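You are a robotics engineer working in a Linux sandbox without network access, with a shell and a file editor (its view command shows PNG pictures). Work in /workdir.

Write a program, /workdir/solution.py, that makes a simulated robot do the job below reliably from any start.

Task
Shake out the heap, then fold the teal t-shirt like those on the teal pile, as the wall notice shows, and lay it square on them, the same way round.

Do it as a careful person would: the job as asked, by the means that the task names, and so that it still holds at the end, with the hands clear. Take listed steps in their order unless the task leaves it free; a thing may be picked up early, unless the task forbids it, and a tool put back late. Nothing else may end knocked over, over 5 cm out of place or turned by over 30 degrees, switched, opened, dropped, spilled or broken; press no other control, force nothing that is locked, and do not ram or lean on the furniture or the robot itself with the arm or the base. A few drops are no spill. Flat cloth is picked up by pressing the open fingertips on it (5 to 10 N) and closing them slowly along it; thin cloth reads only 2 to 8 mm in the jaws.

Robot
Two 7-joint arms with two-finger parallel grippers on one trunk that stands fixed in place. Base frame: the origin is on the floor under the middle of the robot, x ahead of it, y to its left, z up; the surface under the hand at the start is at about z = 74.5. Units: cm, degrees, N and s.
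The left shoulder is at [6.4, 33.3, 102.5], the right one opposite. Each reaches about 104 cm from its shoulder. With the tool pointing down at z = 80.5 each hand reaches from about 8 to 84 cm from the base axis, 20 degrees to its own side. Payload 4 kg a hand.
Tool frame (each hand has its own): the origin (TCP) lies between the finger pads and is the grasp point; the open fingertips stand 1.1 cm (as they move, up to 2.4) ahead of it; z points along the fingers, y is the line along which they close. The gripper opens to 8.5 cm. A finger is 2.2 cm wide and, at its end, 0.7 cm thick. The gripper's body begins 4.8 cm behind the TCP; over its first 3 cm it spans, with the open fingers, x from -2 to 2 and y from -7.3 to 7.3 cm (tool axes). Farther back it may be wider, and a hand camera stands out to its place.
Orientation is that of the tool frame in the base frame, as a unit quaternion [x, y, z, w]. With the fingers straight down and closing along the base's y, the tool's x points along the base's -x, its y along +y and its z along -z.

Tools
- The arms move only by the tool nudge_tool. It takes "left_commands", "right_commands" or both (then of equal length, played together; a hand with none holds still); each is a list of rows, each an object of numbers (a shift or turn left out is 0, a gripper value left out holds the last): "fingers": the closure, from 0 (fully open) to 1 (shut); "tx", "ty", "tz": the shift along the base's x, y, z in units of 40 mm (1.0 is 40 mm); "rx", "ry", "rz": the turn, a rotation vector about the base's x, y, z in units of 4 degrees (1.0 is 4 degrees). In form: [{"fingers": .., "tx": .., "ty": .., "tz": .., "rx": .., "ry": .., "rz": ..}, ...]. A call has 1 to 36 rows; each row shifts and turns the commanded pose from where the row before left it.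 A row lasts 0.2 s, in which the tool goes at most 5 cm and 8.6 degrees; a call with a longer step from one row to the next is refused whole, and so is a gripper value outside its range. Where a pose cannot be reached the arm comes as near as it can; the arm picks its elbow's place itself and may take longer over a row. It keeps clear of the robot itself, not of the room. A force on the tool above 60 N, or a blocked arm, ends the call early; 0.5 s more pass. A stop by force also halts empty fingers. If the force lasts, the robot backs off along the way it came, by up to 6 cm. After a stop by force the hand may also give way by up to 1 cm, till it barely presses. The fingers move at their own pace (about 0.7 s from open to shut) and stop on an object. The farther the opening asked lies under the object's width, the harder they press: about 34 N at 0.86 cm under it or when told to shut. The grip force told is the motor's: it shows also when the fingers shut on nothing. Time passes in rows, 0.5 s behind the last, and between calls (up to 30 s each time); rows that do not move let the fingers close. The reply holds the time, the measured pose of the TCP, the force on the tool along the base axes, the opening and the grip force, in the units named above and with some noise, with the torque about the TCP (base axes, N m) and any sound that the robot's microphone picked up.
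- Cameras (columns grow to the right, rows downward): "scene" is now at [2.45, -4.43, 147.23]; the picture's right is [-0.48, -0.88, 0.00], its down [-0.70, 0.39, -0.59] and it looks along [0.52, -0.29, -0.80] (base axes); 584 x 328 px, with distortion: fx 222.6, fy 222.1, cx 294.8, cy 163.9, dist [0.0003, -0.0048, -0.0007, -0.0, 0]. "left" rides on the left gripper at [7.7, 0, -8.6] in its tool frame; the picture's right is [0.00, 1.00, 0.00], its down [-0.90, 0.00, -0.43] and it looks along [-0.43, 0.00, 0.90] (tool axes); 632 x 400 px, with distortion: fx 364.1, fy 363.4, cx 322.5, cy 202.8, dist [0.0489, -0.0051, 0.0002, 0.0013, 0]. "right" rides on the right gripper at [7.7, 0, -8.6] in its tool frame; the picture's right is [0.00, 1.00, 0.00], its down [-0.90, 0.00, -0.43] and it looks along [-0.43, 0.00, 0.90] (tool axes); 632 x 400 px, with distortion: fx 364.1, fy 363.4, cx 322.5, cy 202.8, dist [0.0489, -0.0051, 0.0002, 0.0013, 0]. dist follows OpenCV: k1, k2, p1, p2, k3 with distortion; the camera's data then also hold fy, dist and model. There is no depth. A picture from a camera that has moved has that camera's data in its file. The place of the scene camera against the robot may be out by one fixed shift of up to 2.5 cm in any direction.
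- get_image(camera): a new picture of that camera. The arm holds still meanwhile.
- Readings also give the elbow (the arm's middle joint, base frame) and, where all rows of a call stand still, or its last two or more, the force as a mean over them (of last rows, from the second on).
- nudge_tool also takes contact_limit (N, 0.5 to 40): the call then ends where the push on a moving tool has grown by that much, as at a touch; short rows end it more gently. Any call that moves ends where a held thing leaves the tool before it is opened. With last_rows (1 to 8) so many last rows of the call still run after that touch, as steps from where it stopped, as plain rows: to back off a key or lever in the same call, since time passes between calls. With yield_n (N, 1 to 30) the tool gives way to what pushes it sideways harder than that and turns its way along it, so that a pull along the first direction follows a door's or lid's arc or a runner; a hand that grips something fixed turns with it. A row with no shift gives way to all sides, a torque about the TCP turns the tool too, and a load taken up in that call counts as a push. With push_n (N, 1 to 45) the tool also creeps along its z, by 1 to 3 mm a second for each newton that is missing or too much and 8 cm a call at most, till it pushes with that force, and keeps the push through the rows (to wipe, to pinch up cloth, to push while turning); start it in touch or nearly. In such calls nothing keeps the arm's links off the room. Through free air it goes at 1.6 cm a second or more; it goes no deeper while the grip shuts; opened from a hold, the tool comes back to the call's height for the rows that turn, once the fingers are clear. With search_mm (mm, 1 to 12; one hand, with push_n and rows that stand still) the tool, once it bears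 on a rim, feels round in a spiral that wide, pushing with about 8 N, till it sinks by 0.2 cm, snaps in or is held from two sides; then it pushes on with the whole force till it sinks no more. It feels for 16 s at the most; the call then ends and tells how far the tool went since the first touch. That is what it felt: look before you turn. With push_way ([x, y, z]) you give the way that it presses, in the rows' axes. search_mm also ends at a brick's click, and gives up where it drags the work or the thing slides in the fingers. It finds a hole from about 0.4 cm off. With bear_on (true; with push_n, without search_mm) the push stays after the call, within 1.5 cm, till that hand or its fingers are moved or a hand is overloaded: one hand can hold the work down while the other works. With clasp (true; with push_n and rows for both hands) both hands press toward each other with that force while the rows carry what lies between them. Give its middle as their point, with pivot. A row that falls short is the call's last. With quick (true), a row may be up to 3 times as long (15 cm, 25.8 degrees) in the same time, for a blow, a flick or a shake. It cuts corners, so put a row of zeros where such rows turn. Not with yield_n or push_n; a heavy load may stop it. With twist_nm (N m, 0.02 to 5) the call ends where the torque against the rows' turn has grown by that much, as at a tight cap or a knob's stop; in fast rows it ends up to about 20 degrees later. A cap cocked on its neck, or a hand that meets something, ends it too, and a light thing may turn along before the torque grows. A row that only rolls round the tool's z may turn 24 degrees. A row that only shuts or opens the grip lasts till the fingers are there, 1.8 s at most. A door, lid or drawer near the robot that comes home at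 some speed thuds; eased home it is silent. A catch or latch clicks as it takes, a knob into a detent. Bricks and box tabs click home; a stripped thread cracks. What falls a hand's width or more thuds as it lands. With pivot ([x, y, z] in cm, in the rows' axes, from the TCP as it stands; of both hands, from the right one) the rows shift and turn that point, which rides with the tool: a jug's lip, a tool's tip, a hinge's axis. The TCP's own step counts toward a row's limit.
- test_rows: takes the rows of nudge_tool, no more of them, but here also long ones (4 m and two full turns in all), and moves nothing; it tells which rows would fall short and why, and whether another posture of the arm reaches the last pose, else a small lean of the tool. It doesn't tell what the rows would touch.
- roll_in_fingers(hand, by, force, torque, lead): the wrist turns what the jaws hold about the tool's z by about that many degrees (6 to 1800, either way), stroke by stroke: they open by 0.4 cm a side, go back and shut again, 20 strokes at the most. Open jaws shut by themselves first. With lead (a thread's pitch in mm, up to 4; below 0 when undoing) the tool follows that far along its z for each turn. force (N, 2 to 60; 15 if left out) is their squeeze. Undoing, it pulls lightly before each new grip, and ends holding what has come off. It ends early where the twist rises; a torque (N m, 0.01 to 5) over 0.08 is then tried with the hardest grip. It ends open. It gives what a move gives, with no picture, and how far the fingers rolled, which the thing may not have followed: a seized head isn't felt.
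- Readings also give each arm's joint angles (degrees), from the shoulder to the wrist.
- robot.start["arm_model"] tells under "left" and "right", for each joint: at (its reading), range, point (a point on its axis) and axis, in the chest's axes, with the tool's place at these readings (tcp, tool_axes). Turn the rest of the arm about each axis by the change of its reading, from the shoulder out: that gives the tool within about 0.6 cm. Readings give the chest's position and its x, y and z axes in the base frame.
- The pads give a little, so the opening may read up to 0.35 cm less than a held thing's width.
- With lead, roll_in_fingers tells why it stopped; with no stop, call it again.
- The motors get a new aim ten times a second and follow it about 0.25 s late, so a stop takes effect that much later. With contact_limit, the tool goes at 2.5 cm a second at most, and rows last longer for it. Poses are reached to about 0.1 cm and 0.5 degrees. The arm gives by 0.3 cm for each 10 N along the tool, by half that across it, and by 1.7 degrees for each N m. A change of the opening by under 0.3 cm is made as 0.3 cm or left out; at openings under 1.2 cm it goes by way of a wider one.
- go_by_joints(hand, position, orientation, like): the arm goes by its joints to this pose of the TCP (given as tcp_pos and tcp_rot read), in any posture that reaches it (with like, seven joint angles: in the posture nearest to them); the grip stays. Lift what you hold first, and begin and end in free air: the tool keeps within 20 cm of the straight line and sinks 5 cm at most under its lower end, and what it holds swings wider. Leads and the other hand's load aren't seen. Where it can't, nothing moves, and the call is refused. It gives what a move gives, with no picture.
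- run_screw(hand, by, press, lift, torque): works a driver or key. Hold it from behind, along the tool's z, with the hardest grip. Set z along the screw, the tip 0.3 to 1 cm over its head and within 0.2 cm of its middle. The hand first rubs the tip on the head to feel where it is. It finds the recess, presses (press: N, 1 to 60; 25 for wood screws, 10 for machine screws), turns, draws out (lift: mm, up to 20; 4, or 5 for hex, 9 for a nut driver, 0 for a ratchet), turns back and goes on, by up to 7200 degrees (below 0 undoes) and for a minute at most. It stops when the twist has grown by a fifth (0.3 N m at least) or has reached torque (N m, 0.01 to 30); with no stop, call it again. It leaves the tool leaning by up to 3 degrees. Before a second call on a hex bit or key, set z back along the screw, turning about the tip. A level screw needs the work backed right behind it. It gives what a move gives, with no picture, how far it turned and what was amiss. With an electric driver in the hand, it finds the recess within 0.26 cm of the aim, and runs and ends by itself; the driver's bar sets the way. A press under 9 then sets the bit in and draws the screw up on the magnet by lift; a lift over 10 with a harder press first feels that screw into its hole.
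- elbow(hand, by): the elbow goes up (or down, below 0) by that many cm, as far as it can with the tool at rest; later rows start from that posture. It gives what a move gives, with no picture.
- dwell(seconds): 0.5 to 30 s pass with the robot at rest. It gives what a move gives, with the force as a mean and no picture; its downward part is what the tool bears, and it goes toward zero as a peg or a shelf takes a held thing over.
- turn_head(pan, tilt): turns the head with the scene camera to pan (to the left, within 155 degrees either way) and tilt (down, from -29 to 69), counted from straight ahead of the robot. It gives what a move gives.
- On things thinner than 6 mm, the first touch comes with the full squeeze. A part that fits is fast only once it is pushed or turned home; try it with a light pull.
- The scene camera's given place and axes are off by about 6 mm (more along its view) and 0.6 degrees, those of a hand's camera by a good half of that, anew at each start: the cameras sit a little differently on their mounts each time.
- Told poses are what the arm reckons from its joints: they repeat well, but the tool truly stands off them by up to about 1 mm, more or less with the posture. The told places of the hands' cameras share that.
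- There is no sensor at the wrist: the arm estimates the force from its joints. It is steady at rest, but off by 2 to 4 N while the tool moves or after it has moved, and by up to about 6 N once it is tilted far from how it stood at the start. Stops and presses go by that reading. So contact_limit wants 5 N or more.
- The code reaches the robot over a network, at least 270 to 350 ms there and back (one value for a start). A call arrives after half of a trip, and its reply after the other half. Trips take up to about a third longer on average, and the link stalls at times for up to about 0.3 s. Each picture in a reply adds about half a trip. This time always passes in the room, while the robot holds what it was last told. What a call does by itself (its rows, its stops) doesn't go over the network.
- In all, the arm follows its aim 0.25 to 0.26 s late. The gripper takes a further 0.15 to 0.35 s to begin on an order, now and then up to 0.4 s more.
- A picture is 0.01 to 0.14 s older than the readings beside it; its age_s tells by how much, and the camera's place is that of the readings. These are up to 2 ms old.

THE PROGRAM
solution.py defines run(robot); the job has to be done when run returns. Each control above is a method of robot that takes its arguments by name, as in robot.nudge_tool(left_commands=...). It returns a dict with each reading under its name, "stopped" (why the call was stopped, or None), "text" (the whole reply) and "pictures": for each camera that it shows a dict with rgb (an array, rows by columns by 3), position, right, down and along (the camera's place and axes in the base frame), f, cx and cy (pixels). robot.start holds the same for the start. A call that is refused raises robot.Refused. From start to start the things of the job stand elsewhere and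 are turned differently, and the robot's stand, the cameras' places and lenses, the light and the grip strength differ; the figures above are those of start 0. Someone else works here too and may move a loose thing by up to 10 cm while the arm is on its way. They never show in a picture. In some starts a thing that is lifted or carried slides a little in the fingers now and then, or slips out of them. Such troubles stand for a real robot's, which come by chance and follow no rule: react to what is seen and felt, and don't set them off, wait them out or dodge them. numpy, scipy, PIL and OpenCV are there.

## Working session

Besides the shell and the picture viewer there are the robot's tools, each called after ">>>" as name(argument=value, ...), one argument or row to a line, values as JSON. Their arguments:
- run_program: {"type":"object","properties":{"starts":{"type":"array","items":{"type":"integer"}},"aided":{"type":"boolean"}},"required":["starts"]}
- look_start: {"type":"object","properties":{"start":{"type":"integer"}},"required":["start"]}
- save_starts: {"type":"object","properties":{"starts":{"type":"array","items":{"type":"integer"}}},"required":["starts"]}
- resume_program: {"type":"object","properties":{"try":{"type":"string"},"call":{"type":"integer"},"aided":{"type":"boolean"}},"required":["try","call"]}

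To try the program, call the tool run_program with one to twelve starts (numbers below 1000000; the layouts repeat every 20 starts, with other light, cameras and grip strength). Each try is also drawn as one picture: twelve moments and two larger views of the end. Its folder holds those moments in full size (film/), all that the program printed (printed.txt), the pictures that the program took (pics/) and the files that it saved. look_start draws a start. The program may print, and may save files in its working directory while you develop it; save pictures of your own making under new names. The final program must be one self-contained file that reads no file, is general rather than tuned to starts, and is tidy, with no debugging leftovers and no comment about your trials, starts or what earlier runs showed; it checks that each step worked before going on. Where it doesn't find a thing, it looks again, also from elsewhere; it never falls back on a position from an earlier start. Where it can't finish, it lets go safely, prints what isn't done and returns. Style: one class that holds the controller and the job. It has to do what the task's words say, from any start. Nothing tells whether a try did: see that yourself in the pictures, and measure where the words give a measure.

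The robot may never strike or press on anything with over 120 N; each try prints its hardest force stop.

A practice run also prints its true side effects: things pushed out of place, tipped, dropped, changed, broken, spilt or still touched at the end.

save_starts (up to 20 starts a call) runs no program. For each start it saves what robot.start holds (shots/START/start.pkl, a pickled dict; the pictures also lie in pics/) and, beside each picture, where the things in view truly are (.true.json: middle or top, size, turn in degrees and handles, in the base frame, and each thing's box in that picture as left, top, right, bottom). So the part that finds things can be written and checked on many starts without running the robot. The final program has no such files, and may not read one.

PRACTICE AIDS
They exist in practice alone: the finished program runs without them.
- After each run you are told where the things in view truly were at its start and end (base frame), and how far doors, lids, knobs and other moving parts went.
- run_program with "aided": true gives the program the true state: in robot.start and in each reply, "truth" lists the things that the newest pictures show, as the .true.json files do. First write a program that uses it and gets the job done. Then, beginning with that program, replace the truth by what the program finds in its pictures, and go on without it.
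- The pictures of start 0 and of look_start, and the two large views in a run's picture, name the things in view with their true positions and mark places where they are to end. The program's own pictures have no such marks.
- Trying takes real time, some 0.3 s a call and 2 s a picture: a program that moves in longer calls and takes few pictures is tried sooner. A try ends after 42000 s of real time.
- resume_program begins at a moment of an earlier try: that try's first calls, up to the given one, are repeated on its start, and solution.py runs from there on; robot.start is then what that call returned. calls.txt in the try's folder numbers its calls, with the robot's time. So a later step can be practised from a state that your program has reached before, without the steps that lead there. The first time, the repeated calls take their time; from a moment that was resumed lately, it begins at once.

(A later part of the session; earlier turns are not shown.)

```bash
cd /workdir/dev; for f in d1_open d2_fold e_pile f_stack g_job z_run; do echo "#### $f"; cat src/$f.py; done
```

```text
#### d1_open

    # ------------------------------------------------------------ shaking out

    def find_heap(self):
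        """The shirt's patch, seen from right above, wherever it lies on the table."""
        for near in np.array([(-10, 75), (-35, 75), (20, 75), (-10, 102)], float):
            try:
                middle = self.shirt_in(self.look(near, 1.0), near).points.mean(0)
            except RuntimeError:
                continue
            return self.shirt_in(self.look(np.clip(middle, (-30, 62), (30, 95)), 1.0), middle)
        raise RuntimeError("the shirt is not on the table")

    def hang_and_shake(self):
        """Lift the heap by an end that sticks out, shake it, and lay it down full length."""
        tip, azimuth = protrusion(self.find_heap(), self.end)
        self.end = None
        self.pinch({R: dict(at=tip - 2.8 * unit(azimuth), closing=azimuth + 90, gap=6, height=.2)})
        top = pose((-36, 68), 80, 135, 80)
        self.go({R: [shifted(self.poses[R], up=22), top]})
        self.play()
        for _ in range(3):
            self.go({R: shifted(top, (4, 0), -7)}, step=14, turn=24)
            self.creep({R: 0}, 1)
            self.go({R: top}, step=14, turn=24)
            self.creep({R: 0}, 1)
        self.play(quick=True)
        self.go({R: [pose((-2, 65), 46, 110, 40), pose((31, 64), 11, 80, 0)]})
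        self.go({L: pose((-31, 52), 30, 90, 30)}, gaps={L: OPEN})
        self.play()

    def spread_by_the_ends(self):
        """Take the other end too, and lay the shirt down hanging between the hands."""
        cloth = self.shirt_in(self.view(L, 1.0), (-25, 64))
        tail = self.end = cloth.rim[np.argmin(cloth.rim[:, 0])]
        if np.linalg.norm(tail - self.poses[R][:2]) < 52:
            raise RuntimeError("the shirt was not held by an end")
        azimuth = outward(cloth, tail)
        self.pinch({L: dict(at=tail - 3 * unit(azimuth), closing=azimuth + 90, gap=6.5, height=.2)})
        span = np.linalg.norm(self.poses[R][:2] - self.poses[L][:2]) + 4
        right = np.sqrt(span ** 2 - 12 ** 2) - 34
        self.go({L: [pose((-32, 68), 22, 92, 50), pose((-34, 77), 51.5, 95, 88), pose((-34, 77), 43, 95, 80),
                     pose((-34, 54), 12, 95, 30), pose((-34, 49), 4, 95, 20)],
                 R: [pose((right - 2, 78), 25, 90, 30), pose((right, 89), 53.5, 112, 70), pose((right, 89), 45, 108, 60),
                     pose((right, 63), 13, 80, 5), pose((right, 58), 5, 70, 0)]})
        self.release([R], -90, gap=5)

    def lay_by_a_side(self):
        """Take the sleeve that now lies free, and lay the shirt down to the right, collar away."""
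        corner, tip = self.poses[L][:2], self.poses[R][:2]
        turn = bearing(tip - corner) - bearing(np.add(TIP, HEM)) - 12
        guess = np.r_[corner - place([0, 0, turn], [2.5 - HEM[0], 3]), turn]
        cloth = self.shirt_in(self.look((-2, 78), park=False), (0, 70))
        frame, share = fit(cloth, sleeve(-1), around(guess, 5, 12))
        if share < .55:
            raise RuntimeError("no sleeve lies free")
        self.end = None
        self.pinch({R: dict(at=place(frame, [-26.4, 53.8]), closing=frame[2] + 15, gap=5.5, pitch=10)})
        self.lay_to_the_right()

    def lay_to_the_right(self):
        """Hang the shirt from the side that the hands hold, and lay it down with that side on the right."""
        self.go({L: [pose((-35, 50), 22, 90, 35), pose((-42, 56.5), 57, 95, 55)],
                 R: [pose((-14, 94.5), 26, 90, 50), pose((-32, 104.5), 62, 115, 80)]})
        self.creep({L: 0, R: 0}, 2)
        self.go({L: [pose((7, 54), 10, 70, 30), pose((14, 53.5), 4, 65, 30)],
                 R: [pose((22, 101), 11, 85, 25), pose((30, 100.5), 4, 80, 20)]})
        self.release((L, R), 0, gap=4.5)
#### d2_fold

    # ------------------------------------------------------------ folding

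    def find_side(self, side, guess):
        """The shirt's patch, and the frames that its flank and its sleeve on one side lie in."""
        spots = place(guess, [[14 * side, 8], [16 * side, 48]])
        cloth = self.shirt_in(self.look(np.maximum(spots, (-20, 60))), place(guess, [0, 35]))
        body, body_share = fit(cloth, flank(side), around(guess, 5, 8))
        arm, arm_share = fit(cloth, sleeve(side), around(body, 3, 8))
        if min(body_share, arm_share) < .6:
            raise RuntimeError("the shirt's side does not lie open")
        return cloth, body, arm

    def hem_corner(self, cloth, body, side):
        """The grip across the flank, just above the hem."""
        edge = edge_along(cloth, place(body, [17 * side, 3]), body[2] + 90 - 90 * side, 9)
        if edge is None:
            raise RuntimeError("the hem's corner is not in view")
        return dict(at=edge + place([0, 0, body[2]], [-1.1 * side, -.5]), closing=body[2], gap=4.5, pitch=10)

    def sleeve_grip(self, arm, side):
        """The grip on the upper edge of a sleeve that lies in this frame."""
        return dict(at=place(arm, SLEEVE_GRIP * [side, 1]), closing=arm[2] - 10 * side, gap=5.5, pitch=10)

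    def lay_face_down(self):
        """Lift the shirt by its left side, lay it out smooth, and fold that side in."""
        for _ in range(2):
            cloth, body, arm = self.find_side(-1, np.array([-3, 52, -8]))
            grips = {L: self.hem_corner(cloth, body, -1), R: self.sleeve_grip(arm, -1)}
            if abs(np.linalg.norm(grips[R]["at"] - grips[L]["at"]) - GRIP_SPAN) > 4:
                raise RuntimeError("the shirt's side does not lie straight")
            self.pinch(grips)
            if cloth.printed < 20:
                break
            self.lay_to_the_right()
        else:
            raise RuntimeError("the shirt does not lie face down")
        u, v = LAID[:2]
        left = [pose((u + 2, v + 3), 25, 80, 30), pose((u + 16, v + 3), 52, 72, 50), pose((u + 28, v + 3), 60, 66, 55),
                pose((u + 27, v + 3.5), 46, 68, 45), pose((u - 9, v + 3), 9, 85, 20), pose((u - 21.5, v + 3), 3.5, 90, 20)]
        right = [pose((u - 1, 0), 30, 100, 45), pose((u + 19, 0), 60, 92, 65), pose((u + 45, 0), 68, 85, 70),
                 pose((u + 29, 0), 53, 88, 55), pose((u - 11, 0), 13, 100, 45), pose((u - 24.5, 0), 5.5, 112, 50)]
        for near, far in zip(left, right):
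            far[1] = near[1] + np.sqrt(GRIP_SPAN ** 2 - (far[0] - near[0]) ** 2 - (far[2] - near[2]) ** 2)
        self.go({L: left, R: right})
        self.play()
        ends = {L: pose((u - 6, v + 3), SIDE_Z[0], 90, 15), R: pose((u - 7, v + 52.7), SIDE_Z[1], 98, 40)}
        self.go({L: arc(self.poses[L], ends[L], 3), R: arc(self.poses[R], ends[R], 5)}, step=3.5)
        self.release((L, R), 0, stroke=SIDE_STROKE, gap=SIDE_OPEN)

    def fold_right_side(self):
        """Fold the other side in, so that the shirt is as wide as those on the pile."""
        cloth, body, arm = self.find_side(1, LAID)
        grips = {L: self.hem_corner(cloth, body, 1), R: self.sleeve_grip(arm, 1)}
        if TIP_BITE:
            ends = cloth.rim[np.linalg.norm(cloth.rim - place(arm, TIP), axis=1) < 6]
            tip = ends[np.argmax(ends @ unit(body[2]))]
            grips[R] = dict(at=tip - TIP_BITE * unit(body[2]), closing=body[2], gap=4.5, pitch=10)
        ends = {}
        for hand, frame, height, short in ((L, body, SIDE_Z[0], .5), (R, arm, SIDE_Z[1] + .4 * bool(TIP_BITE), 2 if TIP_BITE else 3.5)):
            across, along = within(frame, grips[hand]["at"])
            folds = [edge_along(cloth, place(frame, [0, along + y]), frame[2] + 180, 25) for y in (0, 3, 6, 9)]
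            folds = [-within(frame, edge)[0] for edge in folds if edge is not None]
            if not folds or abs(np.median(folds) - half_width(along)) > 4:
                raise RuntimeError("the left side is not folded in")
            line = half_width(along) + .6 * (half_width(along + 4.5) - np.median(folds))
            ends[hand] = np.r_[place(frame, [2 * line + short - across, along]), height]
        self.pinch(grips, rise=1.5)
        self.go({hand: arc(self.poses[hand], np.r_[ends[hand], self.poses[hand][3:]], rise)
                 for hand, rise in ((L, 3), (R, 8 if TIP_BITE else 5))}, step=3.5)
        self.release((L, R), body[2] + 180, stroke=SIDE_STROKE, gap=SIDE_OPEN)

    def fold_hem(self):
        """Draw the shirt nearer by its hem, and lay the hem up to the shoulders."""
        cloth = self.shirt_in(self.look(place(LAID, [[0, 48], [0, 10]]), .8), place(LAID, [0, 33]))
        frame, size = box(cloth)
        if abs(size[0] - WIDTH) > 4 or abs(size[1] - NECK[1]) > 5:
            raise RuntimeError("the sides are not folded in")
        turn, grips = frame[2], {}
        for hand, side in ((L, -1), (R, 1)):
            fold = edge_along(cloth, place(frame, [0, 3 - size[1] / 2]), turn + 90 - 90 * side, 20)
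            edge = None if fold is None else edge_along(cloth, place([*fold, turn], [-2 * side, 3]), turn - 90, 10)
            if edge is None:
                raise RuntimeError("the hem is not in view")
            grips[hand] = dict(at=edge + .6 * unit(turn + 90), closing=turn + 90, gap=4, scoop=6, firm=True, heading=180)
        self.pinch(grips)
        paths, up = {}, unit(turn + 90) / unit(turn + 90)[1]
        for hand, side in ((L, -1), (R, 1)):
            at = grips[hand]["at"] + .3 * side * unit(turn)
            paths[hand] = [pose(at + (v - at[1]) * up + aside * unit(turn), height, heading=self.poses[hand][5])
                           for v, height, aside in ((43, 9, 0), (29.5, 23, 0), (46, 25, 0), (61, 16, .5), (HEM_END, HEM_HEIGHT, .8))]
        paths[R][-1][4] = -20
        self.go(paths, step=4)
        self.release((L, R), turn + 90, stroke=HEM_STROKE, gap=HEM_OPEN)
#### e_pile

    # ------------------------------------------------------------ the pile

    def find_pile(self, near):
        """Look at the pile from right above it, and note its frame."""
        half = np.array([WIDTH, LENGTH]) / 2
        shape = outline(half * [(-1, .75), (-1, -1), (1, -1), (1, .75)])
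        for _ in range(4):
            cloth = patch(self.look(near, PILE_TOP - .6), near, least=300)
            if cloth is None:
                near = np.array([(near[0] + 30) % 90, 78.])
                continue
            frame, share = fit(cloth, shape, [np.r_[at, turn] for at in (cloth.points.mean(0), near)
                                              for turn in range(-30, 31, 15)])
            if share > .6 and np.linalg.norm(frame[:2] - near) < 9:
                self.pile = frame
                return frame
            near = frame[:2]
        raise RuntimeError("the pile is not in view")

    def push_pile(self, goal):
        """Slide the pile along one arc to a frame, with both open fingertips against a long side."""
        start = self.pile
        turn, chord = goal[2] - start[2], goal[:2] - start[:2]
        way = within(np.r_[0, 0, start[2] + turn / 2], chord)
        side = -np.sign(way[0])
        offset = np.clip((side * WIDTH / 2 * way[1] - 300 * np.radians(turn)) / way[0], -11, 11)
        frames = [np.r_[start[:2] + share * place([0, 0, turn * (share - 1) / 2], chord), start[2] + turn * share]
                  for share in np.linspace(0, 1, 7)]

        def against(frame, clear):
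            at = place(frame, [side * (WIDTH / 2 + 1.1 + clear), offset])
            return stance(R, at, frame[2] + 90, OPEN, .5, pitch=0 if side > 0 else 20, heading=0, firm=True)

        ready = against(start, 3.5)
        self.go({R: [shifted(ready, up=16), ready]}, gaps={R: OPEN})
        self.go({R: against(start, -1)}, step=1.2)
        self.go({R: [against(frame, 0) for frame in frames[1:]]}, step=3)
        self.go({R: against(goal, 3.5)}, step=2)
        self.play()

    def move_pile(self, goal, tolerance):
        """Push the pile until it lies this near to a frame."""
        for _ in range(3):
            self.push_pile(goal)
            miss = within(goal, self.find_pile(goal[:2])[:2])
            if abs(miss[0]) < tolerance:
                return
        raise RuntimeError("the pile did not go where it was pushed")
#### f_stack

    # ------------------------------------------------------------ turning over onto the pile

    def find_package(self, near):
        """Look at the folded shirt from above: its frame and size."""
        frame, size = box(self.shirt_in(self.look(near, 1.0), near))
        if abs(size[0] - WIDTH) > 4.5 or abs(size[1] - LENGTH) > 4.5:
            raise RuntimeError("the folded shirt is not the size of those on the pile")
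        return frame, size

    def slide_package(self):
        """Draw the folded shirt to the left under the fingertips of both hands."""
        frame, size = self.find_package(np.array([LAID[0], 66]))
        marks = {L: [5 - size[0] / 2, 4.5 - size[1] / 2], R: [6.5 - size[0] / 2, 24 - size[1] / 2]}
        starts, ends = ({hand: stance(hand, place(f, mark), f[2], 2, .6, pitch=18)
                         for hand, mark in marks.items()} for f in (frame, PACKAGE))
        self.go({hand: [shifted(p, up=10), shifted(p, up=3)] for hand, p in starts.items()}, gaps={L: 2, R: 2})
        self.go(starts, step=1.5)
        self.play()
        self.bear(starts, 8)
        self.go({hand: shifted(p, up=self.poses[hand][2] - starts[hand][2]) for hand, p in ends.items()}, step=3)
        self.go({hand: shifted(p, up=8) for hand, p in ends.items()})

    def fetch_pile(self):
        """Slide the pile up beside the folded shirt, where both hands reach it."""
        frame, size = self.package = self.find_package(PACKAGE[:2])
        self.home = self.find_pile(self.pile[:2])
        for room, tolerance in ((8, 5), (2.2, 1)):
            self.move_pile(np.r_[place(frame, [(size[0] + WIDTH) / 2 + room, 0]), frame[2]], tolerance)

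    def turn_over(self):
        """Take the left edge with both hands and roll the shirt over, onto the pile."""
        frame, size = self.package
        cloth = self.shirt_in(self.look(frame[:2], 1.0), frame[:2])
        marks = {L: FLIP_NEAR - size[1] / 2, R: 25.5 - size[1] / 2}
        grips = {}
        for hand, along in marks.items():
            edge = edge_along(cloth, place(frame, [0, max(along, 3.5 - size[1] / 2)]), frame[2] + 180, 22)
            if edge is None:
                raise RuntimeError("the folded shirt's edge is not in view")
            gap, bite, scoop = FLIP_GRIP[hand]
            grips[hand] = dict(at=place(frame, [within(frame, edge)[0] + bite, along]), closing=frame[2], gap=gap,
                               scoop=scoop, pitch=25, firm=True)
        self.pinch(grips, force=12, rise=1.5, sweep=FLIP_SWEEP * unit(frame[2]))
        self.stacked = True
        paths = {}
        for hand, lean in ((L, (17, 28)), (R, (-35, 0))):
            start = self.poses[hand]
            end = np.r_[place(self.pile, [WIDTH / 2 - FLIP_INSET, marks[hand]]), 0, lean, start[5]]
            paths[hand] = [np.r_[p[:2], height, p[3:]] for share, height in ((.1, 9), (.27, 17), (.6, 19), (.8, 19), (1, FLIP_HEIGHT))
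                           for p in [start + share * (end - start)]]
        self.go(paths, step=4)
        self.release((L, R), self.pile[2], stroke=FLIP_STROKE, gap=FLIP_OPEN)

    def check_stack(self):
        """See that the shirt lies face up and square on the pile."""
        self.look(self.pile[:2], PILE_TOP + 1)

    def return_pile(self):
        """Slide the pile back to where it stood."""
        if self.home is not None:
            self.find_pile(self.pile[:2])
            self.move_pile(self.home, 1.5)
            self.home = None
#### g_job

    # ------------------------------------------------------------ the job

    def let_go(self):
        """Put down on the table what a hand still holds, and lift both hands clear."""
        self.rows = []
        for hand in (L, R):
            self.resync(hand)
        carrier = R if self.holds(R) else L if self.holds(L) else None
        free = [hand for hand in (L, R) if hand != carrier]
        self.creep({hand: max(self.gap(hand), 4.5) for hand in free}, 5)
        self.go({hand: shifted(self.poses[hand], up=max(0, 12 - self.poses[hand][2])) for hand in free})
        if carrier != L:
            self.go({L: self.aside()})
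        self.play()
        if carrier:
            here = self.poses[carrier]
            spot = np.clip(here[:2], (-32, 62), (25 if self.home is None else -26, 72))
            self.go({carrier: [pose(spot, max(here[2], 25), 100, 30), pose(spot, 7, 100, 20)]})
            self.release([carrier], 90, gap=5)
            self.play()
            if carrier == L:
                self.end = spot

    def clear_pile(self):
        """Take the shirt off the pile again, if it lies there."""
        if not self.stacked:
            return
        cloth = patch(self.look(self.pile[:2] - (8, 0), 2), self.pile[:2], least=300)
        if cloth is None:
            raise RuntimeError("the pile is not in view")
        beyond = (np.abs(within(self.pile, cloth.rim)) - (WIDTH / 2, LENGTH / 2)).max(1) * (cloth.rim[:, 1] > NEAR_EDGE + 2)
        if beyond.max() > 8:
            tip = cloth.rim[np.argmax(beyond)]
            grip = dict(at=tip - 3 * unit(outward(cloth, tip)), closing=outward(cloth, tip) + 90, height=.4)
        else:
            grip = dict(at=place(self.pile, [-8, 12]), closing=self.pile[2], height=PILE_TOP + .6)
        self.stacked = False
        self.pinch({R: dict(grip, gap=6)})
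        self.go({R: [shifted(self.poses[R], up=25), pose((-34, 70), 70, 130, 75)]})
        self.play()
        self.let_go()

    def attempt(self, *steps):
        """Take these steps in turn. Returns what went wrong, with the hands free, or None."""
        try:
            for step in steps:
                step()
            return None
        except (RuntimeError, self.robot.Refused) as error:
            trouble = f"{step.__name__.replace('_', ' ')}: {error}"
        for _ in range(2):
            try:
                self.let_go()
                break
            except (RuntimeError, self.robot.Refused):
                continue
        return trouble

    def locate_pile(self):
        self.find_pile(np.array([60, 77.]) if self.pile is None else self.pile[:2])

    def work(self):
        """Do the job, beginning anew from the heap where a step goes wrong."""
        for _ in range(ATTEMPTS):
            trouble = self.attempt(
                self.clear_pile, self.return_pile, self.locate_pile,
                self.hang_and_shake, self.spread_by_the_ends, self.lay_by_a_side,
                self.lay_face_down, self.fold_right_side, self.fold_hem,
                self.slide_package, self.fetch_pile, self.turn_over, self.check_stack)
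            if trouble is None:
                break
            print(f"A step went wrong ({trouble}).")
        else:
            print("Not done: the shirt does not lie neatly folded on the pile.")
        if self.attempt(self.return_pile) and self.attempt(self.return_pile):
            print("Not done: the pile is not back in its place.")
#### z_run


def run(robot):
    ShirtFolder(robot).work()
```

```bash
cd /workdir/dev; cat x27.py hooks.py build.sh sub.py; cat l2.py; cat par.sh
```

```text
G={1:(5,2.1,8),2:(5.5,2.35,18),3:(4.5,3.15,2),4:(5,1.5,12)}
BASE=dict(SIDE_Z=(2.2,3.),SIDE_STROKE=4.5,SIDE_OPEN=2.2,TIP_BITE=.9,HEM_END=73,HEM_HEIGHT=7,HEM_STROKE=2.5,HEM_OPEN=3,FLIP_NEAR=2.2,FLIP_SWEEP=0,FLIP_INSET=3,FLIP_HEIGHT=8,FLIP_STROKE=5,FLIP_OPEN=2)
k=start_no()%20
V=dict(BASE); g=1+k%4
V.update(FLIP_GRIP={L:G[g],R:G[g]},FLIP_SWEEP=2*(g==4))
if k%3==1: V.update(TIP_BITE=0)
if k%3==2: V.update(SIDE_Z=(1.6,2.4),TIP_BITE=1.2,SIDE_OPEN=1.6)
if k//4%3==1: V.update(HEM_END=73.7,HEM_HEIGHT=3,HEM_STROKE=3.5,HEM_OPEN=2.2,FLIP_NEAR=6,FLIP_HEIGHT=10.5,FLIP_INSET=4,FLIP_STROKE=4)
if k//4%3==2: V.update(HEM_END=73.5,HEM_HEIGHT=5,HEM_STROKE=3,HEM_OPEN=2.2,FLIP_NEAR=4,FLIP_HEIGHT=6.8,FLIP_INSET=2.5,FLIP_STROKE=5.5)
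globals().update(V)
def peek(c):
    pinch,release=c.pinch,c.release
    def p(grips,**k):
        c.log('   grips',[(h[0],np.round(g['at'],1).tolist(),stance(h,**g)[3:].round().tolist()) for h,g in grips.items()]); pinch(grips,**k)
        if c.step=='turn_over':
            c.go({h:shifted(c.poses[h],(1,0),3) for h in (L,R)}); c.play(); c.robot.get_image(camera=L); c.robot.get_image(camera=R)
    def r(*a,**k):
        if c.step=='turn_over': c.play(); c.robot.get_image(camera=L); c.robot.get_image(camera=R)
        release(*a,**k)
    c.pinch,c.release=p,r
    for s in 'clear_pile return_pile let_go hang_and_shake spread_by_the_ends lay_by_a_side lay_face_down fold_right_side fold_hem slide_package fetch_pile turn_over check_stack'.split():
        def w(f=getattr(c,s),s=s):
            c.log('==',s); c.step=s; f()
            if s=='check_stack':
                c.go({R:shifted(c.poses[R],(10,0),-12)}); c.play(); c.robot.get_image(camera=R); c.go({R:shifted(c.poses[R],(-20,0))}); c.play(); c.robot.get_image(camera=R); c.robot.get_image(camera='scene')
        w.__name__=s; setattr(c,s,w)
def job(c):
    c.log(V); peek(c); c.robot.turn_head(pan=-38,tilt=42); c.work()
def run(robot): dev(robot,job,minutes=175)


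# ---- dev hooks
import json, os, sys, time
np.set_printoptions(precision=1, suppress=True, linewidth=190)
DRY = bool(os.environ.get('DRY'))
def start_no():
    try: return int(os.getcwd().split('start')[-1])
    except Exception: return int(os.environ.get('START', 0))
def tt(p): return (np.asarray(p, float) - ORIGIN) @ AXES.T
class Spy:
    def __init__(s, r):
        s.r = r; s.start = r.start; s.Refused = r.Refused; s.t0 = time.time(); s.out = sys.stdout if DRY else open('log.txt', 'w'); s.n = 0; s.last = r.start; s.slabs = None; s.shirt = None; s.prev = ''; s.limit = None
        s.log('begin', time.strftime('%H:%M:%S'))
    def log(s, *a): s.out.write(' '.join(map(str, a)) + '\n'); s.out.flush()
    def who(s):
        f = sys._getframe(2); o = []
        while f:
            if f.f_code.co_name not in ('play', 'view', 'run', 'dev', '<module>', 'f', 'work') and 'self' in f.f_locals and isinstance(f.f_locals['self'], ShirtFolder): o.append(f.f_code.co_name)
            f = f.f_back
        return '<'.join(o[:2])
    def nudge_tool(s, **k):
        if s.limit and time.time() > s.limit: raise KeyboardInterrupt
        r = s.last = s.r.nudge_tool(**k); s.n += 1; o = f"#{s.n}[{r['t']:.1f}|{time.time()-s.t0:.0f}] {s.who()}({len(k.get('left_commands') or k.get('right_commands'))})"
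        for h in (L, R):
            if h + '_commands' in k:
                p = tt(np.array(r[h+'_tcp_pos']) + 2.4 * Rotation.from_quat(r[h+'_tcp_rot']).as_matrix()[:, 2])
                o += f" {h[0].upper()}{p} F{(AXES@r[h+'_ft_force']).round().astype(int)} g{r[h+'_finger_gap']:.2f}" + (f" q{','.join(str(round(x)) for x in r[h+'_joint angles'])}" if DRY or r['stopped'] or len(k.get(h+'_commands')) > 9 else '')
        for l in r['text'].split('\n'):
            if l and not l.startswith(('t:', 'left_', 'right_', 'chest', 'head pan', 'stops so far', 'taken')) and 'allow a turn' not in l: o += '\n   ! ' + l[:200]
        s.log(o); return r
    def get_image(s, camera):
        r = s.r.get_image(camera=camera); s.n += 1; tr = r.get('truth'); o = ''; sl = []
        for t in (tr['things'] if isinstance(tr, dict) else tr or []):
            if 'own_corners' in t: s.shirt = t; o += f" shirt {tt(t['own_corners']).round(1).tolist()} neck {tt(t['neck'])} open {t['lies_open']} top {t['top_z']-74.5:.1f}"
            elif 'folded' in t['name']: sl.append(np.r_[tt(t['centre']), t['yaw'] + 135])
        if sl: s.slabs = sorted(sl, key=lambda x: -x[2]); o += ' pile ' + ' '.join(str(x[[0, 1, 3]]) for x in s.slabs)
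        s.log(f'#{s.n} pic {camera}' + (o if o != s.prev else '')); s.prev = o; return r
    def turn_head(s, **k): s.n += 1; s.last = s.r.turn_head(**k); return s.last
    def elbow(s, **k):
        s.n += 1; s.last = r = s.r.elbow(**k); s.log(f"#{s.n}[{r['t']:.1f}] elbow {k} q{np.round(r[k['hand']+'_joint angles'])} {r['stopped']}"); return r
    def go_by_joints(s, **k):
        s.n += 1; s.last = r = s.r.go_by_joints(**k); s.log(f"#{s.n}[{r['t']:.1f}] joints {k['hand']} like{np.round(k['like'])} q{np.round(r[k['hand']+'_joint angles'])} {r['stopped']}"); return r
    def dwell(s, **k): s.n += 1; s.last = s.r.dwell(**k); return s.last
def dev(robot, f, minutes=None):
    spy = Spy(robot); c = ShirtFolder(spy); c.log = spy.log; g = globals(); g['print'] = spy.log
    if minutes: spy.limit = time.time() + 60 * minutes
    for name in ('fit', 'box'):
        def wrap(fn=g[name], name=name):
            def w(*a, **k):
                r = fn(*a, **k); spy.log('  ', name, sys._getframe(1).f_code.co_name, r[0], np.round(r[1], 2).tolist()); return r
            return w
        g[name] = wrap()
    try: f(c)
    except RuntimeError as e: spy.log('ERROR', e)
    except KeyboardInterrupt: spy.log('LATE')
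    finally: json.dump({k: np.asarray(v).tolist() for k, v in spy.last.items() if 'joint angles' in k or 'gap' in k}, open('end.json', 'w'))
#!/bin/sh
# build.sh [experiment]: solution.py = src/* (+ hooks + experiment)
cd /workdir/dev
if [ -n "$1" ]; then cat src/[a-y]*_*.py hooks.py $1.py > ../solution.py; else cat src/*.py > ../solution.py; fi
def sub(f,a,b):
    f='/workdir/dev/'+f; s=open(f).read(); assert s.count(a)==1,(f,a,s.count(a)); open(f,'w').write(s.replace(a,b))
A,B,C,D1,D2,E_,F,G=('src/'+n for n in 'a_base.py b_ctl.py c_grip.py d1_open.py d2_fold.py e_pile.py f_stack.py g_job.py'.split())
# free-standing study: lay + direct left fold with different sleeve grips
from loc import *
def study(grip,closing,gap,span,dz,far,end,Lb=1.7,tag=''):
    S=Sim(Lb=Lb); x=S.x; f=S.f; L,R=x.L,x.R; F=np.array([2,51,-7.]); S.flat(*F); pose=x.pose
    f.go({R:pose((-12,90),30,95,30),L:x.PARKED}); f.play()
    f.pinch({L:dict(at=x.place(F,[-23.9,2.5]),closing=F[2],gap=4.5,pitch=10),R:dict(at=x.place(F,grip),closing=F[2]+closing,gap=gap,pitch=10)})
    u,v=-9,53
    left=[pose((u+2,v+3),25,80,30),pose((u+16,v+3),52,72,50),pose((u+28,v+3),60,66,55),pose((u+27,v+3.5),46,68,45),pose((u-9,v+3),9,85,20),pose((u-19.5,v+3),3.5,90,20)]
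    e=-grip[0]-29
    right=[pose((u-1-e,0),30,100,45),pose((u+19,0),60+e,92,65),pose((u+45,0),68+e+dz,85,70),pose((u+29,0),53+e+dz,88,55),pose((u-11,0),13+e,100,45),pose((u+far[0],0),far[1],112,50)]
    for a,b in zip(left,right): b[1]=a[1]+np.sqrt(span**2-(b[0]-a[0])**2-(b[2]-a[2])**2)
    f.go({L:left[:3],R:right[:3]}); f.play(); S.side(tag)
    f.go({L:left[3:],R:right[3:]}); f.play(); S.snap()
    ends={L:pose((u-11,v+3),2,90,15),R:pose((u+end,v+3+np.sqrt(span**2-(end+11)**2)),2.6,98,40)}
    f.go({L:x.arc(f.poses[L],ends[L],2),R:x.arc(f.poses[R],ends[R],4)},step=3.5); f.release((L,R),0,stroke=4,gap=2.2); f.play(); S.snap()
    print(tag,S.at((25,0),(-25,0),(37,50.5),(-37,50.5),(0,64)).tolist().__repr__()[:0],S.at((25,0),(-25,0),(37,50.5),(-37,50.5),(0,64)).round(1).tolist()); return S.ims
if sys.argv[1]=='1': ims=study((-29,54.5),10,5.5,52.5,0,(-25.8,5.5),-4.9,tag='29')+study((-24,57),10,5.5,54.8,0,(-21,5),-10,tag='24')
else: ims=study((-32.5,52),10,5.5,50.8,0,(-28,7),-1.5,tag='32')+study((-36,50.3),0,4.5,49.8,0,(-29,10),2,tag='tip')
RD.sheet(ims,3,f'o{sys.argv[1]}.png')
#!/bin/bash
# par.sh script : runs script 1 and script 2, stacks o1/o2
export OMP_NUM_THREADS=1 OPENBLAS_NUM_THREADS=1; s=$1; shift; rm -f o1.png o2.png
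python3 $s 1 "$@" > /tmp/p1.txt 2>&1 & python3 $s 2 "$@" > /tmp/p2.txt 2>&1; wait; tail -n 40 /tmp/p1.txt /tmp/p2.txt
python3 -c "
import cv2,numpy as np
a=[i for i in (cv2.imread(f'o{k}.png') for k in (1,2)) if i is not None]; w=max(i.shape[1] for i in a)
cv2.imwrite('o.png',np.vstack([np.pad(i,((0,0),(0,w-i.shape[1]),(0,0))) for i in a]))"
```

```bash
cd /workdir/dev; cat loc.py; cat script.py; cat dry2.py
```

```text
"""local robot = mock arms + my cloth model.  S=Sim(srcdir, overrides); S.c = ShirtFolder"""
import sys,os,glob,types,time,pickle
sys.path.insert(0,'/workdir/dev')
import cloth as CL, hands as HS, render as RD, mock as MK
import numpy as np, cv2
from scipy.spatial.transform import Rotation as Rot
np.set_printoptions(precision=1,suppress=True,linewidth=170)
PAT=dict(hem=(25,0),pit=(25.3,40),cuff=(30,38.8),tip=(37,50.5),sh=(22.5,61),neck=(7.5,65.7))
class Robot(MK.Mock):
    def __init__(s,x,n=0,**kw):
        super().__init__(n); s.x=x; s.w=HS.World(H=PAT,**{**dict(Lb=1.55,mu_c=.8,mu_t=.45),**kw}); s.c=s.w.c; s.c.set_pile(65.7,76.2,-4); s.H=dict(zip(('left','right'),s.w.h)); s.film=None; s.verbose=True
        s.sync()
    def tab(s,p,R): return s.x.AXES@(p-s.x.ORIGIN),s.x.AXES@R
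    def sync(s):
        for h in s.arm: s.H[h].p,s.H[h].R=s.tab(*s.arm[h].fk(s.q[h])[:2])
    def rep(s):
        for h in s.arm: s.gap[h]=0 if s.H[h].read<.01 else min(s.H[h].read,.9) if s.H[h].state=='held' else s.H[h].read
        r=super().rep()
        for h in s.arm:
            c,Rm,_,_=s.arm[h].fk(s.q[h]); z=c[2]-74.5+(2.4-s.x.fingertip_retreat(s.gap[h]))*Rm[2,2]-1.1*abs(Rm[2,0])-(s.gap[h]/2+.7)*abs(Rm[2,1]); r[h+'_ft_force']=np.array([0,0,9. if z<1 else 0])
        return r
    def nudge_tool(s,left_commands=None,right_commands=None,quick=False,**kw):
        C={h:r for h,r in (('left',left_commands),('right',right_commands)) if r}; n=len(next(iter(C.values()))); cur={h:s.arm[h].fk(s.q[h])[:2] for h in C}
        for i in range(n):
            for h in C:
                r=C[h][i]; p,R=cur[h]
                cur[h]=p+4*np.array([r[k] for k in('tx','ty','tz')]),Rot.from_rotvec(np.radians(4*np.array([r[k] for k in('rx','ry','rz')]))).as_matrix()@R
                if 'fingers' in r: s.H[h].aim=8.5*(1-r['fingers'])
            s.w.advance(.22,[s.tab(*cur[h]) if h in C else None for h in ('left','right')])
            if s.film is not None and any(len(h.ids) for h in s.w.h): s.film.append(s.c.X.copy())
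        s.w.advance(.6); r=super().nudge_tool(left_commands,right_commands,quick)
        if s.verbose and (r['text'] or s.clear[0]<11): print('  ',r['text'].strip(),'clear',s.clear)
        return r
    def elbow(s,hand,by): return s.rep()
    def get_image(s,camera):
        x=s.x; p=dict(s.start['pictures'][camera]); c,Rm,_,_=s.arm[camera].fk(s.q[camera])
        p.update(position=c+Rm@[7.7,0,-8.6],right=Rm@[0,1,0],down=Rm@[-.903,0,-.43],along=Rm@[-.43,0,.903])
        im=np.full(p['rgb'].shape,(150,160,158),np.uint8); Hh,W=im.shape[:2]
        poly=x.place(s.c.pile,np.array([(-1,-1),(1,-1),(1,1),(-1,1)])*[14.3,18.3]); P=x.outline(np.r_[poly,poly[:1]])[0]
        cv2.fillPoly(im,[(np.stack(x.project(p,np.c_[P,0*P[:,0]+3.3]),1).clip(-3e3,3e3)*8).astype(np.int32)],(40,110,115),shift=3)
        X=s.c.X.astype(float); al=x.AXES@p['along']; z=(X-x.AXES@(p['position']-x.ORIGIN))@al
        tid,B,D=RD.raster(np.stack(x.project(p,X),1),z,s.c.T,W,Hh); m=tid>=0; im=im.reshape(-1,3); im[m]=RD.cloth_pixels(s.c,X,tid[m],B[m],al).clip(0,255)
        p['rgb']=im.reshape(Hh,W,3); return {'pictures':{camera:p}}
class Sim:
    def __init__(s,src='src',over={},n=0,extra='',**kw):
        s.x=x=types.ModuleType('x'); exec(''.join(open(f).read() for f in sorted(glob.glob(f'/workdir/dev/{src}/[a-y]*_*.py')))+extra,x.__dict__); x.__dict__.update(over)
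        s.r=Robot(x,n,**kw); s.cl=s.r.c; s.f=x.ShirtFolder(s.r); s.f.pile=np.array(s.cl.pile,float); s.ims=[]
    def flat(s,u,v,turn,up=False):
        m=s.x.place([u,v,turn],[0,32]); s.cl.flat(*m,turn+90,up); s.r.w.advance(.4)
    def snap(s,tag='',box=(-50,40,40,122),sc=3.6,el=90,X=None):
        im=np.ascontiguousarray(RD.view(s.cl,X,box=box,s=sc,el=el)); cv2.putText(im,f'{tag} {(s.cl.X if X is None else X)[:,2].max():.1f}',(3,12),0,.4,(0,0,255),1)
        for u in range(-40,41,10): cv2.line(im,(int((u-box[0])*sc),im.shape[0]-8),(int((u-box[0])*sc),im.shape[0]),(0,0,0))
        s.ims.append(im); return im
    def do(s,*steps,snap=True):
        for st in steps:
            t=time.time(); getattr(s.f,st)(); s.f.play(); print(st,f'{time.time()-t:.0f}s',flush=True)
            if snap: s.snap(st)
    def at(s,*P): return np.array([s.r.w.at(*p) for p in P])
    def save(s,k): pickle.dump((s.cl.X.copy(),s.cl.pile),open(f'/tmp/{k}.pkl','wb'))
    def load(s,k):
        X,p=pickle.load(open(f'/tmp/{k}.pkl','rb')); s.put(X); s.cl.set_pile(*p); s.f.pile=np.array(p,float)
    def put(s,X):
        for h in s.r.w.h: h.drop()
        s.cl.x[:,:s.cl.n]=X.T; s.cl.v[:]=0; s.cl.stamp+=5; s.cl.still=0; s.r.w.advance(.1)
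    def side(s,tag='',X=None):
        """view from the left (v to the right), for hanging shapes"""
        X=np.array(s.cl.X if X is None else X,float); Y=np.c_[X[:,1]-80,X[:,2]+45,-X[:,0]+60]; p=s.cl.pile; s.cl.pile=(300,0,0); im=s.snap(tag,X=Y); s.cl.pile=p; return im
src=open('/workdir/solution.py').read()
def put(P,z=.5): m.things['shirt']=(np.array(P,float),z)
A=int(sys.argv[1]) in (0,3,5,6,8,9,11,12,15,18,19)
blob=np.array([(-11,73)])+13*x.unit(np.arange(0,360,30)); tip=np.array((.3,63) if A else (-24,85.)); d=x.unit(x.bearing(tip-(-11,73))+90)
hull=cv2.convexHull(blob.astype(np.float32))[:,0]
if len(sys.argv)<=2:
    put(hull,1); m.things['lobe']=(np.array([(-11,73)+4*d,tip+(tip-(-11,73))*.2+3*d,tip+(tip-(-11,73))*.2-3*d,(-11,73)-4*d]),1)
else: put(slab((-9.3,69,-6),30.5,35.2),1.)
def f(c): m.things.pop('lobe',None); put([(-36,62),(-20,56),(20,60),(28,64),(20,68),(-20,74)],1)
after('hang_and_shake',f)
def f(c):
    corner,tip=c.poses[x.L][:2],c.poses[x.R][:2]; turn=x.bearing(tip-corner)-x.bearing(np.add(x.TIP,x.HEM))
    F=np.r_[corner-x.place([0,0,turn],[2.5-x.HEM[0],3]),turn]; print('diag',F); put(x.place(F,SHIRT))
after('spread_by_the_ends',f)
after('lay_to_the_right',lambda c:put(x.place([-3,51.5,-6],SHIRT)))
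after('lay_face_down',lambda c:put(x.place(x.LAID,np.c_[np.maximum(SHIRT[:,0],-14.3),SHIRT[:,1]])))
after('fold_right_side',lambda c:put(x.place(x.LAID,np.c_[np.clip(SHIRT[:,0],-14.3,14.8),SHIRT[:,1]])))
after('fold_hem',lambda c:put(slab((-11.5,65.5,-1),28.8,36.5),1.))
after('slide_package',lambda c:put(slab(x.PACKAGE,28.8,36.5),1.))
after('turn_over',lambda c,*a:m.things.pop('shirt',0))
FAIL=os.environ.get('FAIL')
if FAIL:
    name,nth=FAIL.split(':'); cnt=[0]; nt=M.nudge_tool
    def bad(s,**k):
        r=nt(s,**k); f=sys._getframe(); names=[]
        while f: names.append(f.f_code.co_name); f=f.f_back
        if name in names:
            cnt[0]+=1
            if cnt[0]==int(nth): r['stopped']='test'; r['text']='stopped in row 3: test'
        return r
    M.nudge_tool=bad
    def heap(c):
        if c.stacked: return
        m.things['shirt']=(hull+(-14,0),1); m.things['lobe']=(np.array([(-25,73)+4*d,tip+(tip-(-11,73))*.2+3*d-(14,0),tip+(tip-(-11,73))*.2-3*d-(14,0),(-25,73)-4*d]),1)
    after('let_go',heap)
"""dry2.py START [end.json]: kinematic run of solution.py with drawn pictures"""
import sys,os,json,importlib.util
sys.path.insert(0,'/workdir/dev'); os.environ['DRY']='1'; os.environ['START']=sys.argv[1]
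from mock import *
import cv2
sp=importlib.util.spec_from_file_location('sol','/workdir/solution.py'); x=importlib.util.module_from_spec(sp); sp.loader.exec_module(x)
class M(Mock):
    things={}
    def nudge_tool(s,**k):
        r=Mock.nudge_tool(s,**k); r['text']+=f"clear {s.clear} j6 {np.round(s.j6)} dq {s.dq:.0f}"*bool(s.clear[0]<14 or s.j6[0]<9 or s.dq>22 or s.j6[1]>112); return r
    def rep(s):
        r=Mock.rep(s)
        for h in s.arm:
            c,Rm,_,_=s.arm[h].fk(s.q[h]); z=c[2]-74.5+(2.4-x.fingertip_retreat(s.gap[h]))*Rm[2,2]-1.1*abs(Rm[2,0])-(s.gap[h]/2+.7)*abs(Rm[2,1]); r[h+'_ft_force']=np.array([0,0,max(0,-24*z)])
        return r
    def elbow(s,hand,by):
        c,Rm,_,_=s.arm[hand].fk(s.q[hand]); s.q[hand]=s.arm[hand].ik(c,Rm,s.q[hand],n=150,up=.5)[0]; s.t+=2; return s.rep()
    def get_image(s,camera):
        p=dict(s.start['pictures'][camera]); s.t+=.4
        if camera!='scene':
            c,Rm,_,_=s.arm[camera].fk(s.q[camera]); p.update(position=c+Rm@[7.7,0,-8.6],right=Rm@[0,1,0],down=Rm@[-.903,0,-.43],along=Rm@[-.43,0,.903])
        im=np.full(p['rgb'].shape,(150,160,158),np.uint8)
        for poly,z in s.things.values():
            P=x.outline(np.r_[poly,poly[:1]])[0]; cv2.fillPoly(im,[(np.stack(x.project(p,np.c_[P,0*P[:,0]+z]),1).clip(-3e3,3e3)*8).astype(np.int32)],(40,110,115),shift=3)
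        p['rgb']=im; return {'pictures':{camera:p}}
m=M(int(sys.argv[1]))
if len(sys.argv)>2:
    st=json.load(open(sys.argv[2]))
    for h in ('left','right'): m.q[h]=np.array(st[h+'_joint angles'],float); m.gap[h]=st[h+'_finger_gap']
    m.start={**m.start,**m.rep(),'pictures':m.start['pictures']}
def slab(F,w=28.6,h=37.2): return x.place(F,np.array([(-1,-1),(1,-1),(1,1),(-1,1)])*[w/2,h/2])
half=np.array([x.HEM,x.PIT,x.CUFF,x.TIP,x.SLEEVE_TOP,x.SHOULDER_END,x.NECK]); SHIRT=np.r_[half,[(0,64.5)],half[::-1]*[-1,1]]
def after(name,f):
    if hasattr(x.ShirtFolder,name):
        o=getattr(x.ShirtFolder,name)
        def w(c,*a,**k): r=o(c,*a,**k); f(c,*a); return r
        w.__name__=name; setattr(x.ShirtFolder,name,w)
m.things['pile']=slab(eval(os.environ.get('PILE','(65.7,76.2,-4)'))),3.3
after('push_pile',lambda c,g:m.things.update(pile=(slab(g),3.3)))
if os.path.exists('/workdir/dev/script.py'): exec(open('/workdir/dev/script.py').read())
os.makedirs('/tmp/dry',exist_ok=True); os.chdir('/tmp/dry'); x.run(m)
```

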